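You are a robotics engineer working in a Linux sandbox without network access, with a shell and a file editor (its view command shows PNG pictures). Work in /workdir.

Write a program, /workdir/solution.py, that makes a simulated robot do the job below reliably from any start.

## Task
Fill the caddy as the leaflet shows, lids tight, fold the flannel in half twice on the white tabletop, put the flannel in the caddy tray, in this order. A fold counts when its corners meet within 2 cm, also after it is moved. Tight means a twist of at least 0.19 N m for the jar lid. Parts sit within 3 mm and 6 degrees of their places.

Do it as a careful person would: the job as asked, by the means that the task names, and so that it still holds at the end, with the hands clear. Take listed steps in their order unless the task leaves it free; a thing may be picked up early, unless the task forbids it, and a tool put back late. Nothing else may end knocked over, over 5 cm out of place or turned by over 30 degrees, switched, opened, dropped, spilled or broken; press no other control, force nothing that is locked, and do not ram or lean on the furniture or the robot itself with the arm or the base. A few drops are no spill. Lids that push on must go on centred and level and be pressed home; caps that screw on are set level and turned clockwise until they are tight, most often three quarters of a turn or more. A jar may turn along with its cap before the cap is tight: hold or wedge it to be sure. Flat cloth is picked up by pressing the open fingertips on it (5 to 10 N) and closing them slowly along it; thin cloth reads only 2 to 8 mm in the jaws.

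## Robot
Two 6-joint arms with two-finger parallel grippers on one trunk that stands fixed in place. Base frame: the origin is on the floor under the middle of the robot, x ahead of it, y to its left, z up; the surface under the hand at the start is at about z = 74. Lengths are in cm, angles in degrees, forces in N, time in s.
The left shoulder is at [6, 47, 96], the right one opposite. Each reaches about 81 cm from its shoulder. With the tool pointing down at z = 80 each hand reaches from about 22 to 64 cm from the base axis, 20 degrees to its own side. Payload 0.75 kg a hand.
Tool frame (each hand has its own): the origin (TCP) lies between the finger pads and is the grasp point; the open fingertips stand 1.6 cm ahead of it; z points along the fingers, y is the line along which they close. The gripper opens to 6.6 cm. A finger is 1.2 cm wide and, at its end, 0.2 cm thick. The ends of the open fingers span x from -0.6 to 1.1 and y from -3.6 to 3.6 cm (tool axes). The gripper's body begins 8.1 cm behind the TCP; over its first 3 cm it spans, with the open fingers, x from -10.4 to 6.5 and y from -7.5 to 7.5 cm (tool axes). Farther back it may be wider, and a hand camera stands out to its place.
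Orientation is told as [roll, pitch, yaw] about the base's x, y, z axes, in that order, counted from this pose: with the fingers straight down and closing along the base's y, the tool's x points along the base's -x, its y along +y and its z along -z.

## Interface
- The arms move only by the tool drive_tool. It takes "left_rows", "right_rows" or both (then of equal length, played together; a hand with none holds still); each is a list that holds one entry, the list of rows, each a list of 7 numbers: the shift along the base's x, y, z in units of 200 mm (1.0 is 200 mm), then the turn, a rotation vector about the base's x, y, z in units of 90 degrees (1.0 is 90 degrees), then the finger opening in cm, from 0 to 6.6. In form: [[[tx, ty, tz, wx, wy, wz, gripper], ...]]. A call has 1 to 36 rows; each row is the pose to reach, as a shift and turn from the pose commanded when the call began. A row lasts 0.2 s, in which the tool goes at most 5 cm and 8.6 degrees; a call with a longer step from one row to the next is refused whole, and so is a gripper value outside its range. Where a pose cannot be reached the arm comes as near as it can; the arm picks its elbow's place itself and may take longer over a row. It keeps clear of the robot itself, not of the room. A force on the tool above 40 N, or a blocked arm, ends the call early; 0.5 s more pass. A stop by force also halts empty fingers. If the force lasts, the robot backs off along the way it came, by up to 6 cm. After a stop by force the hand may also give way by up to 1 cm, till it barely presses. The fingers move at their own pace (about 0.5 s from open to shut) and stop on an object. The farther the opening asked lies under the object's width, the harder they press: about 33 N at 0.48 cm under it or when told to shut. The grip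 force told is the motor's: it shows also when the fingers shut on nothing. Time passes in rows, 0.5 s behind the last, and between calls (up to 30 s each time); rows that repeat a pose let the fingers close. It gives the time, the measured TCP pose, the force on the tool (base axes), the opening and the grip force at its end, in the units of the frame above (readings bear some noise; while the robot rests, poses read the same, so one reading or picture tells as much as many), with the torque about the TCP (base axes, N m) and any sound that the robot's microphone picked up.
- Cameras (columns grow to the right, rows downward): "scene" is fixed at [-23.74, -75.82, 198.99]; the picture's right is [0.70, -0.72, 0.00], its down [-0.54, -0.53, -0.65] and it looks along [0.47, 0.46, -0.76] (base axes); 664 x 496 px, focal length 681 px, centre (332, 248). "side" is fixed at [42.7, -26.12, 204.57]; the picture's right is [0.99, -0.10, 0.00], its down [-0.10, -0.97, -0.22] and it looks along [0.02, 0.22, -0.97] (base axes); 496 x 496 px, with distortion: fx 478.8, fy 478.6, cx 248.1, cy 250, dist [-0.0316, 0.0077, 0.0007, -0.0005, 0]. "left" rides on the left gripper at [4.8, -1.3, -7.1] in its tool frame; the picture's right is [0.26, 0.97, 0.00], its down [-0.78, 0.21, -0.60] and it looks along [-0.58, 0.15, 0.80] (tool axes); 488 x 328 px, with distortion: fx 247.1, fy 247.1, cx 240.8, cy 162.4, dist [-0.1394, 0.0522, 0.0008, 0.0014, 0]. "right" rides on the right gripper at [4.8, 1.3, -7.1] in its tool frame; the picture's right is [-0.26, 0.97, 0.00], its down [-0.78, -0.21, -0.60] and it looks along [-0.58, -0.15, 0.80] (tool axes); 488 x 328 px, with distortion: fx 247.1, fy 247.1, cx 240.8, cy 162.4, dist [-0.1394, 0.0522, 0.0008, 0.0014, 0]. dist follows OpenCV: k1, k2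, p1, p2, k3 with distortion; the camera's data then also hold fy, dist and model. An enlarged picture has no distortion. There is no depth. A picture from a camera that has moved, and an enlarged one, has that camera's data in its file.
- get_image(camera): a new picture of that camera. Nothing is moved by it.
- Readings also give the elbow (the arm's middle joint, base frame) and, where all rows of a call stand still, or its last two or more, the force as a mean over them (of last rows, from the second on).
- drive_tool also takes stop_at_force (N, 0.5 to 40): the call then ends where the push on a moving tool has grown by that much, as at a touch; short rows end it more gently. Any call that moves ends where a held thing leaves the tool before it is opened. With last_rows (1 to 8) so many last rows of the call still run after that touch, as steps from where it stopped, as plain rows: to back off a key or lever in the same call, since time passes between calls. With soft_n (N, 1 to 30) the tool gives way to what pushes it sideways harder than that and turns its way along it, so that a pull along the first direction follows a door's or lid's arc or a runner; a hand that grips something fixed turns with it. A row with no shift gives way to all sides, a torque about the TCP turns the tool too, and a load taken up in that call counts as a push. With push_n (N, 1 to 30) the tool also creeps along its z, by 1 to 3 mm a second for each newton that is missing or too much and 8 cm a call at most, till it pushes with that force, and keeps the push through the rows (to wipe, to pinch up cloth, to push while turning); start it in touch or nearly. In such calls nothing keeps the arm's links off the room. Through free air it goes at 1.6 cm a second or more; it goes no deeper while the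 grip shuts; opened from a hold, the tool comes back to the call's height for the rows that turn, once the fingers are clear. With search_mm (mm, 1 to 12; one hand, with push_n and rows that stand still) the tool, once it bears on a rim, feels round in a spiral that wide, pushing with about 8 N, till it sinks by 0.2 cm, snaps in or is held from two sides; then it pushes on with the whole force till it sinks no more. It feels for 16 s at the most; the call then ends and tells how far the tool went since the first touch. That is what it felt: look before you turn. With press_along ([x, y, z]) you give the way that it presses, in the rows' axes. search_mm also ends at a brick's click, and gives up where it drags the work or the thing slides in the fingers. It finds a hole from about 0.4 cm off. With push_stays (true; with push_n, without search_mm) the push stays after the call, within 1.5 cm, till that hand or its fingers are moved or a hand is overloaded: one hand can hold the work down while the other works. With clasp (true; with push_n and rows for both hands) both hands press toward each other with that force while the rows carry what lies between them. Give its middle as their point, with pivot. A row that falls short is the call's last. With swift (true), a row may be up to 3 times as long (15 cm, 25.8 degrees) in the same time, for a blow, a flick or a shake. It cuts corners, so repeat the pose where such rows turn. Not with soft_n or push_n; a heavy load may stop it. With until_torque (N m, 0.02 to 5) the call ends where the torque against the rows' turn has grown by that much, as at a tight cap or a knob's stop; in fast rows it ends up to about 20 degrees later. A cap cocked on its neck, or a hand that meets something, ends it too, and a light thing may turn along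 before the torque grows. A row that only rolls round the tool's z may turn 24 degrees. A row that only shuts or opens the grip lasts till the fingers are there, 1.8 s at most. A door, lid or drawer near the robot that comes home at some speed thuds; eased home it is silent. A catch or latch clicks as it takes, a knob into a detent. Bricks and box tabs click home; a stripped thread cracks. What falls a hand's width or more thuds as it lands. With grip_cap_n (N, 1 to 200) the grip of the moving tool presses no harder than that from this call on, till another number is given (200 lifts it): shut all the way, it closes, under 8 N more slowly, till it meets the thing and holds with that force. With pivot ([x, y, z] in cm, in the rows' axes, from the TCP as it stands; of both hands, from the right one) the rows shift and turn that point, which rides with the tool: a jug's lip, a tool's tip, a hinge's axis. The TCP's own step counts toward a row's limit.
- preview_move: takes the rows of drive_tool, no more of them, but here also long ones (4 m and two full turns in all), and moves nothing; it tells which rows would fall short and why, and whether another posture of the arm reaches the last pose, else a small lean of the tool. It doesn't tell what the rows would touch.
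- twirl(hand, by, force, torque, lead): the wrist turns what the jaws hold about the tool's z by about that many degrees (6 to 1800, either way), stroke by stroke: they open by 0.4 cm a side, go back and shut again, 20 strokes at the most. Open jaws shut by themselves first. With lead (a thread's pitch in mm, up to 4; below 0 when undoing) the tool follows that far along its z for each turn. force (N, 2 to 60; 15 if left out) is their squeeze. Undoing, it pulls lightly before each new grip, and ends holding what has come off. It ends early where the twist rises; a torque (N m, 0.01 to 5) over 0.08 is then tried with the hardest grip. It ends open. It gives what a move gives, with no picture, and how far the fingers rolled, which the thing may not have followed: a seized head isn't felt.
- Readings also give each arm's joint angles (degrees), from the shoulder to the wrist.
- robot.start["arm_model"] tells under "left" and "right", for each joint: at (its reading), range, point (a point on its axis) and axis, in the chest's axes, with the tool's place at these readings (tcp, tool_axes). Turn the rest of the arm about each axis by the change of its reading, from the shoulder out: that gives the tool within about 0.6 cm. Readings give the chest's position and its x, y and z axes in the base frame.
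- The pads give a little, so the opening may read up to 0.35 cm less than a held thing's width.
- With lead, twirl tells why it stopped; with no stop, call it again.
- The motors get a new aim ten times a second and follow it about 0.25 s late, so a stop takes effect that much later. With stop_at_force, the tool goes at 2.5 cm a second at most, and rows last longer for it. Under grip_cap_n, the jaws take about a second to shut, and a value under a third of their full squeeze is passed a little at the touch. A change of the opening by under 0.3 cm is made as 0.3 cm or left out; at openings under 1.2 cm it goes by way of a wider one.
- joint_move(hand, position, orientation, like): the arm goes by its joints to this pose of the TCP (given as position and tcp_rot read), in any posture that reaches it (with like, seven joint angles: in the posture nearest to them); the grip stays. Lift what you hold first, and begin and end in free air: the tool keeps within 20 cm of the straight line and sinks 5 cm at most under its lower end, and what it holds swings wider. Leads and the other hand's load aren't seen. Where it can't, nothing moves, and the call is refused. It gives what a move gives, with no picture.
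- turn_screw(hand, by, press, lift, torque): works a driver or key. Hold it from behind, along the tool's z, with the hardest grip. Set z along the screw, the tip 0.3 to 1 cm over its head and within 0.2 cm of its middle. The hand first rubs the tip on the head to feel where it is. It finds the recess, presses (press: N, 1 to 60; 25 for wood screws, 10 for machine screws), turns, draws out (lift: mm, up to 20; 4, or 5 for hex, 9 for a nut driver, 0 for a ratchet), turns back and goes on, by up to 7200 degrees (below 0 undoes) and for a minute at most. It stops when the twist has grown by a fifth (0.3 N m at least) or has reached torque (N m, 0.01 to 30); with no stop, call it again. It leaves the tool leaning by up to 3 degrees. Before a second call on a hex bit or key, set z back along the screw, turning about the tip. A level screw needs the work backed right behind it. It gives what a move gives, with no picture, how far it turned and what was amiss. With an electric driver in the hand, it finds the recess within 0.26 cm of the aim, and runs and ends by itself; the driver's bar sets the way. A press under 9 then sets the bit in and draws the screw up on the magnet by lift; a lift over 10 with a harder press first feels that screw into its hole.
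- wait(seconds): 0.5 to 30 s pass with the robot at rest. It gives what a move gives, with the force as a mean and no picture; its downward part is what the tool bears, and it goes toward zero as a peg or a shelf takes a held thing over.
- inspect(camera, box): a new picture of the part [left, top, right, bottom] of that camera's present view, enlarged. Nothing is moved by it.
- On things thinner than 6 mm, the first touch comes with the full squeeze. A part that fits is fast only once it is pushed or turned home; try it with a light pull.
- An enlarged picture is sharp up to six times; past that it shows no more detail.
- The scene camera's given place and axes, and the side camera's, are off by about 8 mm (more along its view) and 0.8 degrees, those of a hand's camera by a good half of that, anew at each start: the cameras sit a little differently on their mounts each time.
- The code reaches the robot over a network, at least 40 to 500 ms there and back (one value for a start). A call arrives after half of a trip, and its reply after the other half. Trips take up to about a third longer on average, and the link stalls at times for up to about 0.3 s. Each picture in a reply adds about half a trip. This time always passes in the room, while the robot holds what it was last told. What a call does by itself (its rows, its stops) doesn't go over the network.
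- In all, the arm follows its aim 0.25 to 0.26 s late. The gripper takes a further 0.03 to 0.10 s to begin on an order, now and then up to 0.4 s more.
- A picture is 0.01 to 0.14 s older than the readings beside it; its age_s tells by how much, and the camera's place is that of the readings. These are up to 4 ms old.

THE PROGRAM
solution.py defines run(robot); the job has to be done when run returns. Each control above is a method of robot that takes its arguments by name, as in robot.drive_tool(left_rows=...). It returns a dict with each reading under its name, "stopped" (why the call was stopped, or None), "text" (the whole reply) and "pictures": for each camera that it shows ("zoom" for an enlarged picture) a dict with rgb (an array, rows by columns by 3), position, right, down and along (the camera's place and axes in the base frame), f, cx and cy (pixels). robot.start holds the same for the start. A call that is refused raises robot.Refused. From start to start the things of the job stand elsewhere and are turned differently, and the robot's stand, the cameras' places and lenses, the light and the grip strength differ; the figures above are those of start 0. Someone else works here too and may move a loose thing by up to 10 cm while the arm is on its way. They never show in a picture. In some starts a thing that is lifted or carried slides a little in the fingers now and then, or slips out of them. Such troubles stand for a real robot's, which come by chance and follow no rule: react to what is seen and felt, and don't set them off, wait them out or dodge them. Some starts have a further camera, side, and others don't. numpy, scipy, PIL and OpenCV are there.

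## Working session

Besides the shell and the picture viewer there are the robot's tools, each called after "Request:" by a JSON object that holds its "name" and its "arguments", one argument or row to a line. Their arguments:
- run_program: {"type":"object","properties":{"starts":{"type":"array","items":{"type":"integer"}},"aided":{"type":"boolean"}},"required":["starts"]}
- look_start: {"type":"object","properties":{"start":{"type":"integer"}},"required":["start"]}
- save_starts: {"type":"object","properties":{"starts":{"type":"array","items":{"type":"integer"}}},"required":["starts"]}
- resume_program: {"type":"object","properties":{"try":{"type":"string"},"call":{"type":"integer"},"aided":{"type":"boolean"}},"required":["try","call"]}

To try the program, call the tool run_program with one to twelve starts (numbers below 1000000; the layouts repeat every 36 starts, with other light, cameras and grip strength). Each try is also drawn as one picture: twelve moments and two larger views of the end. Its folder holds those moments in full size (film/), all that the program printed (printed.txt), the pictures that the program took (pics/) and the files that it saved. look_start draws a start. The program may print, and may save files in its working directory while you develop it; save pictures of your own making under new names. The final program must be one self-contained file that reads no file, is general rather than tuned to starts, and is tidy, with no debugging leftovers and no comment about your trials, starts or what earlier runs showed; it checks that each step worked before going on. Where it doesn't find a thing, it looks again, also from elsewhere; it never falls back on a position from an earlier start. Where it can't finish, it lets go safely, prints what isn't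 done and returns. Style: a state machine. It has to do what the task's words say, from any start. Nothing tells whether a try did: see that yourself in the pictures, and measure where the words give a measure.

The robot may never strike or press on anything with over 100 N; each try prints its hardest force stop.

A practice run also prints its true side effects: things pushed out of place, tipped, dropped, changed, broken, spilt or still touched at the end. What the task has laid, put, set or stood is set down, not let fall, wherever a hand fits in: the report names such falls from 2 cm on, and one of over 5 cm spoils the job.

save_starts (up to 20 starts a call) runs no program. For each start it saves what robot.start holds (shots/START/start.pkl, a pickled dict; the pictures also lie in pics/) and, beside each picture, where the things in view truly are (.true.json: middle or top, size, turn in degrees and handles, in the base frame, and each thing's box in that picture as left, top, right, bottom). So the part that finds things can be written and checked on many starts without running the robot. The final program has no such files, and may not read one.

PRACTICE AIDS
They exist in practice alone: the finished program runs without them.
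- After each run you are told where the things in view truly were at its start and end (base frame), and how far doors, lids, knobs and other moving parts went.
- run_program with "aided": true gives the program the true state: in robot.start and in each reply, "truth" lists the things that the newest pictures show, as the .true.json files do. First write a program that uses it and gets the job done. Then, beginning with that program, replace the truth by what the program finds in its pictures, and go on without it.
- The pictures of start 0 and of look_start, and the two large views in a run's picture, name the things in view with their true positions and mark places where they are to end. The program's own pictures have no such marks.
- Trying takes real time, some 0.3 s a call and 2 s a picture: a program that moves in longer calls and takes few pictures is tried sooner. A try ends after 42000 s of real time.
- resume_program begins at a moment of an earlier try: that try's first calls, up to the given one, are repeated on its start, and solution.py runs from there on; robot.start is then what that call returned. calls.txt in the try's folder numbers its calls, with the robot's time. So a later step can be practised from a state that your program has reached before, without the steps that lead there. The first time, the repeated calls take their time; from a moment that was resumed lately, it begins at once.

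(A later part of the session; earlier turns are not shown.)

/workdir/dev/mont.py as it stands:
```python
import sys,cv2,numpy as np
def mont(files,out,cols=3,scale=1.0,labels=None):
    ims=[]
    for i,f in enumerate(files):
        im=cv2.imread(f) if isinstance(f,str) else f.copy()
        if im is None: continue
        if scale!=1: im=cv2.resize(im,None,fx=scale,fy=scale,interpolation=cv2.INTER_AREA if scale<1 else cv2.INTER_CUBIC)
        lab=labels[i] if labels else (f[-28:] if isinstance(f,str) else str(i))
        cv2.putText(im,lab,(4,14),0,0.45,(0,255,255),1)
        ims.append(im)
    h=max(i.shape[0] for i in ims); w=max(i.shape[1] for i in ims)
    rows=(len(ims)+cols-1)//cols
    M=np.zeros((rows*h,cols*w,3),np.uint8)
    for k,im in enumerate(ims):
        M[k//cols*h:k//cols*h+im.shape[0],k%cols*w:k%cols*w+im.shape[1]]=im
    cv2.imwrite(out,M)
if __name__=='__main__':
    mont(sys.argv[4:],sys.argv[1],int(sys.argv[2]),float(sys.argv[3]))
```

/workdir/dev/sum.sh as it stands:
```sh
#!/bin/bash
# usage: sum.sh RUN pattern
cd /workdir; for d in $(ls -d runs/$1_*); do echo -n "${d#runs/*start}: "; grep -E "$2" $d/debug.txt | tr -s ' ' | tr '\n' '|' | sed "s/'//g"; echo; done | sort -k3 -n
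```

Request:
{"name": "run_program", "arguments": {
  "starts": [33,69,105,141,177,213],
  "aided": true
}}

```text
start 33: the program crashed; ended at 47 s after 24 calls; force stops 0; side effects: flannel is still touched; picture: runs/024_start33/film.png
truly, at the start (base frame, cm): caddy middle [46.9, -31.0, 75.5], turned 70.0 degrees; soaking jar middle [32.6, 28.0, 76.8], turned -9.0 degrees; ring sieve middle [32.9, 40.0, 76.3], turned 20.0 degrees; silver wash bottle middle [48.6, 54.4, 78.5], turned 135.0 degrees; eye loupe middle [44.2, 34.2, 76.2], turned -122.0 degrees; ring brush middle [26.3, 32.2, 78.5], turned -59.0 degrees; jar lid middle [54.0, 41.6, 74.7], turned 42.0 degrees; bottle cap middle [50.0, 23.3, 75.0], turned -127.0 degrees; flannel middle [47.0, 6.3, 74.2], its own corners [[30.8, 19.1, 74.1], [33.7, -9.3, 74.3], [63.2, -6.6, 74.1], [60.5, 21.9, 74.1]], 97% lying open; white tabletop top [56.2, 7.5, 74.0], turned -90.0 degrees; caddy tray top [42.6, -29.5, 74.8], turned 70.0 degrees
truly, at the end (base frame, cm): caddy middle [46.9, -31.0, 75.5], turned 70.0 degrees; soaking jar middle [32.6, 28.0, 76.8], turned -9.0 degrees; ring sieve middle [32.9, 40.0, 76.3], turned 20.0 degrees; silver wash bottle middle [48.6, 54.4, 78.5], turned 135.0 degrees; eye loupe middle [44.2, 34.2, 76.2], turned -122.0 degrees; ring brush middle [26.3, 32.2, 78.5], turned -59.0 degrees; jar lid middle [54.0, 41.6, 74.7], turned 42.0 degrees; bottle cap middle [50.0, 23.3, 75.0], turned -127.0 degrees; flannel middle [38.3, 2.4, 74.4], its own corners [[50.4, 13.1, 74.1], [38.1, -13.1, 74.1], [38.7, -13.2, 74.2], [51.1, 12.8, 74.2]], 48% lying open; white tabletop top [56.2, 7.5, 74.0], turned -90.0 degrees; caddy tray top [42.6, -29.5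, 74.8], turned 70.0 degrees; leaflet middle [77.1, -4.9, 87.3], turned -91.0 degrees
Traceback (most recent call last):
  File "solution.py", line 1123, in run
    rotate_strip(rig,C.mean(0)-7*np.cross(along,UP),heading(along),np.array([40,3,74]),0); away(rig)
    ~~~~~~~~~~~~^^^^^^^^^^^^^^^^^^^^^^^^^^^^^^^^^^^^^^^^^^^^^^^^^^^^^^^^^^^^^^^^^^^^^^^^^
  File "solution.py", line 1100, in rotate_strip
    both(rig,{k:[poses(1,3)[k],poses(1,10)[k]] for k in rig.arms},2)
    ~~~~^^^^^^^^^^^^^^^^^^^^^^^^^^^^^^^^^^^^^^^^^^^^^^^^^^^^^^^^^^^^
  File "solution.py", line 849, in both
    rig.follow({a:a.route(g if isinstance(g,list) else [g],pace) for a,g in goals.items()},None if grip is None else {a:grip for a in goals})
    ~~~~~~~~~~^^^^^^^^^^^^^^^^^^^^^^^^^^^^^^^^^^^^^^^^^^^^^^^^^^^^^^^^^^^^^^^^^^^^^^^^^^^^^^^^^^^^^^^^^^^^^^^^^^^^^^^^^^^^^^^^^^^^^^^^^^^^^^^
  File "solution.py", line 336, in follow
    stop = self.play({arm: arm.commands(path) for arm, path in paths.items()}, grips, **options)
  File "solution.py", line 293, in play
    reply = self.call("drive_tool", **{arm.side + "_rows": [rows[arm][:count]] for arm in arms},
  File "solution.py", line 274, in call
    reply = getattr(self.robot, name)(**arguments)
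  File "solution.py", line 795, in call
    try: r = fn(**kw)
             ~~^^^^^^
Refused: row 1 steps farther than a row can; nothing moved

start 69: the program crashed; ended at 50 s after 24 calls; force stops 0; side effects: flannel is still touched; picture: runs/024_start69/film.png
truly, at the start (base frame, cm): caddy middle [46.9, -31.1, 75.5], turned 70.0 degrees; soaking jar middle [32.6, 27.9, 76.8], turned -9.0 degrees; ring sieve middle [32.9, 40.0, 76.3], turned 20.0 degrees; silver wash bottle middle [48.6, 54.3, 78.5], turned 135.0 degrees; eye loupe middle [44.2, 34.2, 76.2], turned -122.0 degrees; ring brush middle [26.3, 32.2, 78.5], turned -59.0 degrees; jar lid middle [54.0, 41.6, 74.7], turned 42.0 degrees; bottle cap middle [50.0, 23.3, 75.0], turned -127.0 degrees; flannel middle [47.0, 6.3, 74.2], its own corners [[30.8, 19.1, 74.1], [33.6, -9.3, 74.3], [63.2, -6.6, 74.1], [60.5, 21.9, 74.1]], 97% lying open; white tabletop top [56.2, 7.5, 74.0], turned -90.0 degrees; caddy tray top [42.6, -29.5, 74.8], turned 70.0 degrees
truly, at the end (base frame, cm): caddy middle [46.9, -31.1, 75.5], turned 70.0 degrees; soaking jar middle [32.6, 27.9, 76.8], turned -9.0 degrees; ring sieve middle [32.9, 40.0, 76.3], turned 20.0 degrees; silver wash bottle middle [48.6, 54.3, 78.5], turned 135.0 degrees; eye loupe middle [44.2, 34.2, 76.2], turned -122.0 degrees; ring brush middle [26.3, 32.2, 78.5], turned -59.0 degrees; jar lid middle [54.0, 41.6, 74.7], turned 42.0 degrees; bottle cap middle [50.0, 23.3, 75.0], turned -127.0 degrees; flannel middle [38.6, 2.5, 74.3], its own corners [[50.8, 12.7, 74.1], [38.4, -12.9, 74.1], [39.3, -13.3, 74.2], [51.8, 12.3, 74.2]], 49% lying open; white tabletop top [56.2, 7.5, 74.0], turned -90.0 degrees;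 caddy tray top [42.6, -29.5, 74.8], turned 70.0 degrees; leaflet middle [77.1, -5.0, 87.3], turned -91.0 degrees
Traceback (most recent call last):
  File "solution.py", line 1123, in run
    rotate_strip(rig,C.mean(0)-7*np.cross(along,UP),heading(along),np.array([40,3,74]),0); away(rig)
    ~~~~~~~~~~~~^^^^^^^^^^^^^^^^^^^^^^^^^^^^^^^^^^^^^^^^^^^^^^^^^^^^^^^^^^^^^^^^^^^^^^^^^
  File "solution.py", line 1100, in rotate_strip
    both(rig,{k:[poses(1,3)[k],poses(1,10)[k]] for k in rig.arms},2)
    ~~~~^^^^^^^^^^^^^^^^^^^^^^^^^^^^^^^^^^^^^^^^^^^^^^^^^^^^^^^^^^^^
  File "solution.py", line 849, in both
    rig.follow({a:a.route(g if isinstance(g,list) else [g],pace) for a,g in goals.items()},None if grip is None else {a:grip for a in goals})
    ~~~~~~~~~~^^^^^^^^^^^^^^^^^^^^^^^^^^^^^^^^^^^^^^^^^^^^^^^^^^^^^^^^^^^^^^^^^^^^^^^^^^^^^^^^^^^^^^^^^^^^^^^^^^^^^^^^^^^^^^^^^^^^^^^^^^^^^^^
  File "solution.py", line 336, in follow
    stop = self.play({arm: arm.commands(path) for arm, path in paths.items()}, grips, **options)
  File "solution.py", line 293, in play
    reply = self.call("drive_tool", **{arm.side + "_rows": [rows[arm][:count]] for arm in arms},
  File "solution.py", line 274, in call
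    reply = getattr(self.robot, name)(**arguments)
  File "solution.py", line 795, in call
    try: r = fn(**kw)
             ~~^^^^^^
Refused: row 1 steps farther than a row can; nothing moved

start 105: the program crashed; ended at 55 s after 24 calls; force stops 0; side effects: flannel is still touched; picture: runs/024_start105/film.png
truly, at the start (base frame, cm): caddy middle [46.9, -31.1, 75.5], turned 70.0 degrees; soaking jar middle [32.6, 27.9, 76.8], turned -9.0 degrees; ring sieve middle [32.9, 40.0, 76.3], turned 20.0 degrees; silver wash bottle middle [48.6, 54.3, 78.5], turned 135.0 degrees; eye loupe middle [44.2, 34.2, 76.2], turned -122.0 degrees; ring brush middle [26.3, 32.2, 78.5], turned -59.0 degrees; jar lid middle [54.0, 41.6, 74.7], turned 42.0 degrees; bottle cap middle [50.0, 23.3, 75.0], turned -127.0 degrees; flannel middle [47.0, 6.3, 74.2], its own corners [[30.8, 19.1, 74.1], [33.6, -9.3, 74.3], [63.2, -6.6, 74.1], [60.5, 21.9, 74.1]], 97% lying open; white tabletop top [56.2, 7.5, 74.0], turned -90.0 degrees; caddy tray top [42.6, -29.5, 74.8], turned 70.0 degrees
truly, at the end (base frame, cm): caddy middle [46.9, -31.1, 75.5], turned 70.0 degrees; soaking jar middle [32.6, 27.9, 76.8], turned -9.0 degrees; ring sieve middle [32.9, 40.0, 76.3], turned 20.0 degrees; silver wash bottle middle [48.6, 54.3, 78.5], turned 135.0 degrees; eye loupe middle [44.2, 34.2, 76.2], turned -122.0 degrees; ring brush middle [26.3, 32.2, 78.5], turned -59.0 degrees; jar lid middle [54.0, 41.6, 74.7], turned 42.0 degrees; bottle cap middle [50.0, 23.3, 75.0], turned -127.0 degrees; flannel middle [38.6, 2.7, 74.3], its own corners [[51.0, 12.8, 74.1], [38.5, -12.9, 74.1], [39.1, -13.1, 74.2], [51.7, 12.6, 74.2]], 49% lying open; white tabletop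 top [56.2, 7.5, 74.0], turned -90.0 degrees; caddy tray top [42.6, -29.5, 74.8], turned 70.0 degrees; leaflet middle [77.1, -5.0, 87.3], turned -91.0 degrees
Traceback (most recent call last):
  File "solution.py", line 1123, in run
    rotate_strip(rig,C.mean(0)-7*np.cross(along,UP),heading(along),np.array([40,3,74]),0); away(rig)
    ~~~~~~~~~~~~^^^^^^^^^^^^^^^^^^^^^^^^^^^^^^^^^^^^^^^^^^^^^^^^^^^^^^^^^^^^^^^^^^^^^^^^^
  File "solution.py", line 1100, in rotate_strip
    both(rig,{k:[poses(1,3)[k],poses(1,10)[k]] for k in rig.arms},2)
    ~~~~^^^^^^^^^^^^^^^^^^^^^^^^^^^^^^^^^^^^^^^^^^^^^^^^^^^^^^^^^^^^
  File "solution.py", line 849, in both
    rig.follow({a:a.route(g if isinstance(g,list) else [g],pace) for a,g in goals.items()},None if grip is None else {a:grip for a in goals})
    ~~~~~~~~~~^^^^^^^^^^^^^^^^^^^^^^^^^^^^^^^^^^^^^^^^^^^^^^^^^^^^^^^^^^^^^^^^^^^^^^^^^^^^^^^^^^^^^^^^^^^^^^^^^^^^^^^^^^^^^^^^^^^^^^^^^^^^^^^
  File "solution.py", line 336, in follow
    stop = self.play({arm: arm.commands(path) for arm, path in paths.items()}, grips, **options)
  File "solution.py", line 293, in play
    reply = self.call("drive_tool", **{arm.side + "_rows": [rows[arm][:count]] for arm in arms},
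  File "solution.py", line 274, in call
    reply = getattr(self.robot, name)(**arguments)
  File "solution.py", line 795, in call
    try: r = fn(**kw)
             ~~^^^^^^
Refused: row 1 steps farther than a row can; nothing moved

start 141: the program crashed; ended at 57 s after 24 calls; force stops 0; side effects: flannel is still touched; picture: runs/024_start141/film.png
truly, at the start (base frame, cm): caddy middle [46.9, -31.1, 75.5], turned 70.0 degrees; soaking jar middle [32.6, 27.9, 76.8], turned -9.0 degrees; ring sieve middle [32.9, 40.0, 76.3], turned 20.0 degrees; silver wash bottle middle [48.6, 54.3, 78.5], turned 135.0 degrees; eye loupe middle [44.2, 34.2, 76.2], turned -122.0 degrees; ring brush middle [26.3, 32.2, 78.5], turned -59.0 degrees; jar lid middle [54.0, 41.6, 74.7], turned 42.0 degrees; bottle cap middle [50.0, 23.3, 75.0], turned -127.0 degrees; flannel middle [47.0, 6.3, 74.2], its own corners [[30.8, 19.1, 74.1], [33.6, -9.3, 74.3], [63.2, -6.6, 74.1], [60.5, 21.9, 74.1]], 97% lying open; white tabletop top [56.2, 7.5, 74.0], turned -90.0 degrees; caddy tray top [42.6, -29.5, 74.8], turned 70.0 degrees
truly, at the end (base frame, cm): caddy middle [46.9, -31.1, 75.5], turned 70.0 degrees; soaking jar middle [32.6, 27.9, 76.8], turned -9.0 degrees; ring sieve middle [32.9, 40.0, 76.3], turned 20.0 degrees; silver wash bottle middle [48.6, 54.3, 78.5], turned 135.0 degrees; eye loupe middle [44.2, 34.2, 76.2], turned -122.0 degrees; ring brush middle [26.3, 32.2, 78.5], turned -59.0 degrees; jar lid middle [54.0, 41.6, 74.7], turned 42.0 degrees; bottle cap middle [50.0, 23.3, 75.0], turned -127.0 degrees; flannel middle [38.7, 2.3, 74.3], its own corners [[51.0, 12.5, 74.1], [38.6, -13.3, 74.1], [39.0, -13.4, 74.3], [51.7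, 12.2, 74.2]], 50% lying open; white tabletop top [56.2, 7.5, 74.0], turned -90.0 degrees; caddy tray top [42.6, -29.5, 74.8], turned 70.0 degrees; leaflet middle [77.1, -5.0, 87.3], turned -91.0 degrees
Traceback (most recent call last):
  File "solution.py", line 1123, in run
    rotate_strip(rig,C.mean(0)-7*np.cross(along,UP),heading(along),np.array([40,3,74]),0); away(rig)
    ~~~~~~~~~~~~^^^^^^^^^^^^^^^^^^^^^^^^^^^^^^^^^^^^^^^^^^^^^^^^^^^^^^^^^^^^^^^^^^^^^^^^^
  File "solution.py", line 1100, in rotate_strip
    both(rig,{k:[poses(1,3)[k],poses(1,10)[k]] for k in rig.arms},2)
    ~~~~^^^^^^^^^^^^^^^^^^^^^^^^^^^^^^^^^^^^^^^^^^^^^^^^^^^^^^^^^^^^
  File "solution.py", line 849, in both
    rig.follow({a:a.route(g if isinstance(g,list) else [g],pace) for a,g in goals.items()},None if grip is None else {a:grip for a in goals})
    ~~~~~~~~~~^^^^^^^^^^^^^^^^^^^^^^^^^^^^^^^^^^^^^^^^^^^^^^^^^^^^^^^^^^^^^^^^^^^^^^^^^^^^^^^^^^^^^^^^^^^^^^^^^^^^^^^^^^^^^^^^^^^^^^^^^^^^^^^
  File "solution.py", line 336, in follow
    stop = self.play({arm: arm.commands(path) for arm, path in paths.items()}, grips, **options)
  File "solution.py", line 293, in play
    reply = self.call("drive_tool", **{arm.side + "_rows": [rows[arm][:count]] for arm in arms},
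  File "solution.py", line 274, in call
    reply = getattr(self.robot, name)(**arguments)
  File "solution.py", line 795, in call
    try: r = fn(**kw)
             ~~^^^^^^
Refused: row 1 steps farther than a row can; nothing moved

start 177: the program crashed; ended at 50 s after 24 calls; force stops 0; side effects: flannel is still touched; picture: runs/024_start177/film.png
truly, at the start (base frame, cm): caddy middle [46.9, -31.1, 75.5], turned 70.0 degrees; soaking jar middle [32.6, 27.9, 76.8], turned -9.0 degrees; ring sieve middle [32.9, 40.0, 76.3], turned 20.0 degrees; silver wash bottle middle [48.6, 54.3, 78.5], turned 135.0 degrees; eye loupe middle [44.2, 34.2, 76.2], turned -122.0 degrees; ring brush middle [26.3, 32.2, 78.5], turned -59.0 degrees; jar lid middle [54.0, 41.6, 74.7], turned 42.0 degrees; bottle cap middle [50.0, 23.3, 75.0], turned -127.0 degrees; flannel middle [47.0, 6.3, 74.2], its own corners [[30.8, 19.1, 74.1], [33.6, -9.3, 74.3], [63.2, -6.6, 74.1], [60.5, 21.9, 74.1]], 97% lying open; white tabletop top [56.2, 7.5, 74.0], turned -90.0 degrees; caddy tray top [42.6, -29.5, 74.8], turned 70.0 degrees
truly, at the end (base frame, cm): caddy middle [46.9, -31.1, 75.5], turned 70.0 degrees; soaking jar middle [32.6, 27.9, 76.8], turned -9.0 degrees; ring sieve middle [32.9, 40.0, 76.3], turned 20.0 degrees; silver wash bottle middle [48.6, 54.3, 78.5], turned 135.0 degrees; eye loupe middle [44.2, 34.2, 76.2], turned -122.0 degrees; ring brush middle [26.3, 32.2, 78.5], turned -59.0 degrees; jar lid middle [54.0, 41.6, 74.7], turned 42.0 degrees; bottle cap middle [50.0, 23.3, 75.0], turned -127.0 degrees; flannel middle [38.9, 2.4, 74.3], its own corners [[51.3, 12.5, 74.1], [39.2, -12.7, 74.1], [39.8, -13.0, 74.3], [52.1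, 12.0, 74.1]], 49% lying open; white tabletop top [56.2, 7.5, 74.0], turned -90.0 degrees; caddy tray top [42.6, -29.5, 74.8], turned 70.0 degrees; leaflet middle [77.1, -5.0, 87.3], turned -91.0 degrees
Traceback (most recent call last):
  File "solution.py", line 1123, in run
    rotate_strip(rig,C.mean(0)-7*np.cross(along,UP),heading(along),np.array([40,3,74]),0); away(rig)
    ~~~~~~~~~~~~^^^^^^^^^^^^^^^^^^^^^^^^^^^^^^^^^^^^^^^^^^^^^^^^^^^^^^^^^^^^^^^^^^^^^^^^^
  File "solution.py", line 1100, in rotate_strip
    both(rig,{k:[poses(1,3)[k],poses(1,10)[k]] for k in rig.arms},2)
    ~~~~^^^^^^^^^^^^^^^^^^^^^^^^^^^^^^^^^^^^^^^^^^^^^^^^^^^^^^^^^^^^
  File "solution.py", line 849, in both
    rig.follow({a:a.route(g if isinstance(g,list) else [g],pace) for a,g in goals.items()},None if grip is None else {a:grip for a in goals})
    ~~~~~~~~~~^^^^^^^^^^^^^^^^^^^^^^^^^^^^^^^^^^^^^^^^^^^^^^^^^^^^^^^^^^^^^^^^^^^^^^^^^^^^^^^^^^^^^^^^^^^^^^^^^^^^^^^^^^^^^^^^^^^^^^^^^^^^^^^
  File "solution.py", line 336, in follow
    stop = self.play({arm: arm.commands(path) for arm, path in paths.items()}, grips, **options)
  File "solution.py", line 293, in play
    reply = self.call("drive_tool", **{arm.side + "_rows": [rows[arm][:count]] for arm in arms},
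  File "solution.py", line 274, in call
    reply = getattr(self.robot, name)(**arguments)
  File "solution.py", line 795, in call
    try: r = fn(**kw)
             ~~^^^^^^
Refused: row 1 steps farther than a row can; nothing moved

start 213: the program crashed; ended at 57 s after 24 calls; force stops 0; side effects: flannel is still touched; picture: runs/024_start213/film.png
truly, at the start (base frame, cm): caddy middle [46.9, -31.0, 75.5], turned 70.0 degrees; soaking jar middle [32.6, 28.0, 76.8], turned -9.0 degrees; ring sieve middle [32.9, 40.0, 76.3], turned 20.0 degrees; silver wash bottle middle [48.6, 54.4, 78.5], turned 135.0 degrees; eye loupe middle [44.2, 34.2, 76.2], turned -122.0 degrees; ring brush middle [26.3, 32.2, 78.5], turned -59.0 degrees; jar lid middle [54.0, 41.6, 74.7], turned 42.0 degrees; bottle cap middle [50.0, 23.3, 75.0], turned -127.0 degrees; flannel middle [47.0, 6.3, 74.2], its own corners [[30.8, 19.1, 74.1], [33.7, -9.3, 74.3], [63.2, -6.6, 74.1], [60.5, 21.9, 74.1]], 97% lying open; white tabletop top [56.2, 7.5, 74.0], turned -90.0 degrees; caddy tray top [42.6, -29.5, 74.8], turned 70.0 degrees
truly, at the end (base frame, cm): caddy middle [46.9, -31.0, 75.5], turned 70.0 degrees; soaking jar middle [32.6, 28.0, 76.8], turned -9.0 degrees; ring sieve middle [32.9, 40.0, 76.3], turned 20.0 degrees; silver wash bottle middle [48.6, 54.4, 78.5], turned 135.0 degrees; eye loupe middle [44.2, 34.2, 76.2], turned -122.0 degrees; ring brush middle [26.3, 32.2, 78.5], turned -59.0 degrees; jar lid middle [54.0, 41.6, 74.7], turned 42.0 degrees; bottle cap middle [50.0, 23.3, 75.0], turned -127.0 degrees; flannel middle [38.7, 2.6, 74.3], its own corners [[51.3, 12.5, 74.1], [38.8, -12.7, 74.1], [39.5, -12.9, 74.2], [52.0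, 12.2, 74.3]], 49% lying open; white tabletop top [56.2, 7.5, 74.0], turned -90.0 degrees; caddy tray top [42.6, -29.5, 74.8], turned 70.0 degrees; leaflet middle [77.1, -4.9, 87.3], turned -91.0 degrees
Traceback (most recent call last):
  File "solution.py", line 1123, in run
    rotate_strip(rig,C.mean(0)-7*np.cross(along,UP),heading(along),np.array([40,3,74]),0); away(rig)
    ~~~~~~~~~~~~^^^^^^^^^^^^^^^^^^^^^^^^^^^^^^^^^^^^^^^^^^^^^^^^^^^^^^^^^^^^^^^^^^^^^^^^^
  File "solution.py", line 1100, in rotate_strip
    both(rig,{k:[poses(1,3)[k],poses(1,10)[k]] for k in rig.arms},2)
    ~~~~^^^^^^^^^^^^^^^^^^^^^^^^^^^^^^^^^^^^^^^^^^^^^^^^^^^^^^^^^^^^
  File "solution.py", line 849, in both
    rig.follow({a:a.route(g if isinstance(g,list) else [g],pace) for a,g in goals.items()},None if grip is None else {a:grip for a in goals})
    ~~~~~~~~~~^^^^^^^^^^^^^^^^^^^^^^^^^^^^^^^^^^^^^^^^^^^^^^^^^^^^^^^^^^^^^^^^^^^^^^^^^^^^^^^^^^^^^^^^^^^^^^^^^^^^^^^^^^^^^^^^^^^^^^^^^^^^^^^
  File "solution.py", line 336, in follow
    stop = self.play({arm: arm.commands(path) for arm, path in paths.items()}, grips, **options)
  File "solution.py", line 293, in play
    reply = self.call("drive_tool", **{arm.side + "_rows": [rows[arm][:count]] for arm in arms},
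  File "solution.py", line 274, in call
    reply = getattr(self.robot, name)(**arguments)
  File "solution.py", line 795, in call
    try: r = fn(**kw)
             ~~^^^^^^
Refused: row 1 steps farther than a row can; nothing moved
```

```bash
cd /workdir && dev/sum.sh 024 'VAR|GAP|MID|FOLD|CARRY|STOP|width' | sed -E 's/(width [^[]*)[^|]*/\1/g; s/\|(FOLD|CARRY)/\n\1/g' | cut -c1-330; python3 dev/mont.py view/a.png 7 0.5 $(for s in 33 69 105 141 177 213; do for k in s0 sb s1 c1 c2 c3 c4; do echo runs/024_start${s}/$k.jpg; done; done)
```

```text
141: VAR 0 {sr: 2.0, w: 4.2, F: 7} {kind: diag}|width 0.2 0.22 |GAP1 [ 0.8 -0.01] [ 0.5 -0. ]|
105: VAR 1 {sr: 2.0, w: 4.2, F: 4} {kind: side}|width 0.2 0.2 |GAP1 [0.7 0.09] [0.7 0.09]|
213: VAR 2 {sr: 2.0, w: 5, F: 5} {kind: diag, back: 22}|width 0.19 0.19 |GAP1 [0.8 0.09] [ 0.8 -0.01]|
177: VAR 3 {sr: 3.2, w: 4.2, F: 7} {kind: diag}|width 0.19 0.21 |GAP1 [ 1. -0.11] [ 0.7 -0.11]|
33: VAR 4 {sr: 3.2, w: 4.2, F: 4} {kind: side}|width 0.2 0.2 |GAP1 [ 0.7 -0. ] [0.6 0.1]|
69: VAR 5 {sr: 3.2, w: 5, F: 5} {kind: diag, back: 22}|width 0.21 0.21 |GAP1 [1.1 0.09] [ 1. -0.11]|[ WARN:0@0.006] global loadsave.cpp:275 findDecoder imread_('runs/024_start33/s0.jpg'): can't open/read file: check file path/integrity
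[ WARN:0@0.006] global loadsave.cpp:275 findDecoder imread_('runs/024_start33/sb.jpg'): can't open/read file: check file path/integrity
[ WARN:0@0.006] global loadsave.cpp:275 findDecoder imread_('runs/024_start33/s1.jpg'): can't open/read file: check file path/integrity
[ WARN:0@0.006] global loadsave.cpp:275 findDecoder imread_('runs/024_start33/c1.jpg'): can't open/read file: check file path/integrity
[ WARN:0@0.006] global loadsave.cpp:275 findDecoder imread_('runs/024_start33/c2.jpg'): can't open/read file: check file path/integrity
[ WARN:0@0.006] global loadsave.cpp:275 findDecoder imread_('runs/024_start33/c3.jpg'): can't open/read file: check file path/integrity
[ WARN:0@0.006] global loadsave.cpp:275 findDecoder imread_('runs/024_start33/c4.jpg'): can't open/read file: check file path/integrity
[ WARN:0@0.006] global loadsave.cpp:275 findDecoder imread_('runs/024_start69/s0.jpg'): can't open/read file: check file path/integrity
[ WARN:0@0.006] global loadsave.cpp:275 findDecoder imread_('runs/024_start69/sb.jpg'): can't open/read file: check file path/integrity
[ WARN:0@0.006] global loadsave.cpp:275 findDecoder imread_('runs/024_start69/s1.jpg'): can't open/read file: check file path/integrity
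[ WARN:0@0.006] global loadsave.cpp:275 findDecoder imread_('runs/024_start69/c1.jpg'): can't open/read file: check file path/integrity
[ WARN:0@0.007] global loadsave.cpp:275 findDecoder imread_('runs/024_start69/c2.jpg'): can't open/read file: check file path/integrity
[ WARN:0@0.007] global loadsave.cpp:275 findDecoder imread_('runs/024_start69/c3.jpg'): can't open/read file: check file path/integrity
[ WARN:0@0.007] global loadsave.cpp:275 findDecoder imread_('runs/024_start69/c4.jpg'): can't open/read file: check file path/integrity
[ WARN:0@0.007] global loadsave.cpp:275 findDecoder imread_('runs/024_start105/s0.jpg'): can't open/read file: check file path/integrity
[ WARN:0@0.007] global loadsave.cpp:275 findDecoder imread_('runs/024_start105/sb.jpg'): can't open/read file: check file path/integrity
[ WARN:0@0.007] global loadsave.cpp:275 findDecoder imread_('runs/024_start105/s1.jpg'): can't open/read file: check file path/integrity
[ WARN:0@0.007] global loadsave.cpp:275 findDecoder imread_('runs/024_start105/c1.jpg'): can't open/read file: check file path/integrity
[ WARN:0@0.007] global loadsave.cpp:275 findDecoder imread_('runs/024_start105/c2.jpg'): can't open/read file: check file path/integrity
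[ WARN:0@0.007] global loadsave.cpp:275 findDecoder imread_('runs/024_start105/c3.jpg'): can't open/read file: check file path/integrity
[ WARN:0@0.007] global loadsave.cpp:275 findDecoder imread_('runs/024_start105/c4.jpg'): can't open/read file: check file path/integrity
[ WARN:0@0.007] global loadsave.cpp:275 findDecoder imread_('runs/024_start141/s0.jpg'): can't open/read file: check file path/integrity
[ WARN:0@0.007] global loadsave.cpp:275 findDecoder imread_('runs/024_start141/sb.jpg'): can't open/read file: check file path/integrity
[ WARN:0@0.007] global loadsave.cpp:275 findDecoder imread_('runs/024_start141/s1.jpg'): can't open/read file: check file path/integrity
[ WARN:0@0.007] global loadsave.cpp:275 findDecoder imread_('runs/024_start141/c1.jpg'): can't open/read file: check file path/integrity
[ WARN:0@0.007] global loadsave.cpp:275 findDecoder imread_('runs/024_start141/c2.jpg'): can't open/read file: check file path/integrity
[ WARN:0@0.007] global loadsave.cpp:275 findDecoder imread_('runs/024_start141/c3.jpg'): can't open/read file: check file path/integrity
[ WARN:0@0.007] global loadsave.cpp:275 findDecoder imread_('runs/024_start141/c4.jpg'): can't open/read file: check file path/integrity
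[ WARN:0@0.007] global loadsave.cpp:275 findDecoder imread_('runs/024_start177/s0.jpg'): can't open/read file: check file path/integrity
[ WARN:0@0.007] global loadsave.cpp:275 findDecoder imread_('runs/024_start177/sb.jpg'): can't open/read file: check file path/integrity
[ WARN:0@0.007] global loadsave.cpp:275 findDecoder imread_('runs/024_start177/s1.jpg'): can't open/read file: check file path/integrity
[ WARN:0@0.007] global loadsave.cpp:275 findDecoder imread_('runs/024_start177/c1.jpg'): can't open/read file: check file path/integrity
[ WARN:0@0.007] global loadsave.cpp:275 findDecoder imread_('runs/024_start177/c2.jpg'): can't open/read file: check file path/integrity
[ WARN:0@0.007] global loadsave.cpp:275 findDecoder imread_('runs/024_start177/c3.jpg'): can't open/read file: check file path/integrity
[ WARN:0@0.007] global loadsave.cpp:275 findDecoder imread_('runs/024_start177/c4.jpg'): can't open/read file: check file path/integrity
[ WARN:0@0.007] global loadsave.cpp:275 findDecoder imread_('runs/024_start213/s0.jpg'): can't open/read file: check file path/integrity
[ WARN:0@0.007] global loadsave.cpp:275 findDecoder imread_('runs/024_start213/sb.jpg'): can't open/read file: check file path/integrity
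[ WARN:0@0.007] global loadsave.cpp:275 findDecoder imread_('runs/024_start213/s1.jpg'): can't open/read file: check file path/integrity
[ WARN:0@0.007] global loadsave.cpp:275 findDecoder imread_('runs/024_start213/c1.jpg'): can't open/read file: check file path/integrity
[ WARN:0@0.007] global loadsave.cpp:275 findDecoder imread_('runs/024_start213/c2.jpg'): can't open/read file: check file path/integrity
[ WARN:0@0.007] global loadsave.cpp:275 findDecoder imread_('runs/024_start213/c3.jpg'): can't open/read file: check file path/integrity
[ WARN:0@0.007] global loadsave.cpp:275 findDecoder imread_('runs/024_start213/c4.jpg'): can't open/read file: check file path/integrity
Traceback (most recent call last):
  File "/workdir/dev/mont.py", line 18, in <module>
    mont(sys.argv[4:],sys.argv[1],int(sys.argv[2]),float(sys.argv[3]))
    ~~~~^^^^^^^^^^^^^^^^^^^^^^^^^^^^^^^^^^^^^^^^^^^^^^^^^^^^^^^^^^^^^^
  File "/workdir/dev/mont.py", line 11, in mont
    h=max(i.shape[0] for i in ims); w=max(i.shape[1] for i in ims)
ValueError: max() iterable argument is empty
```

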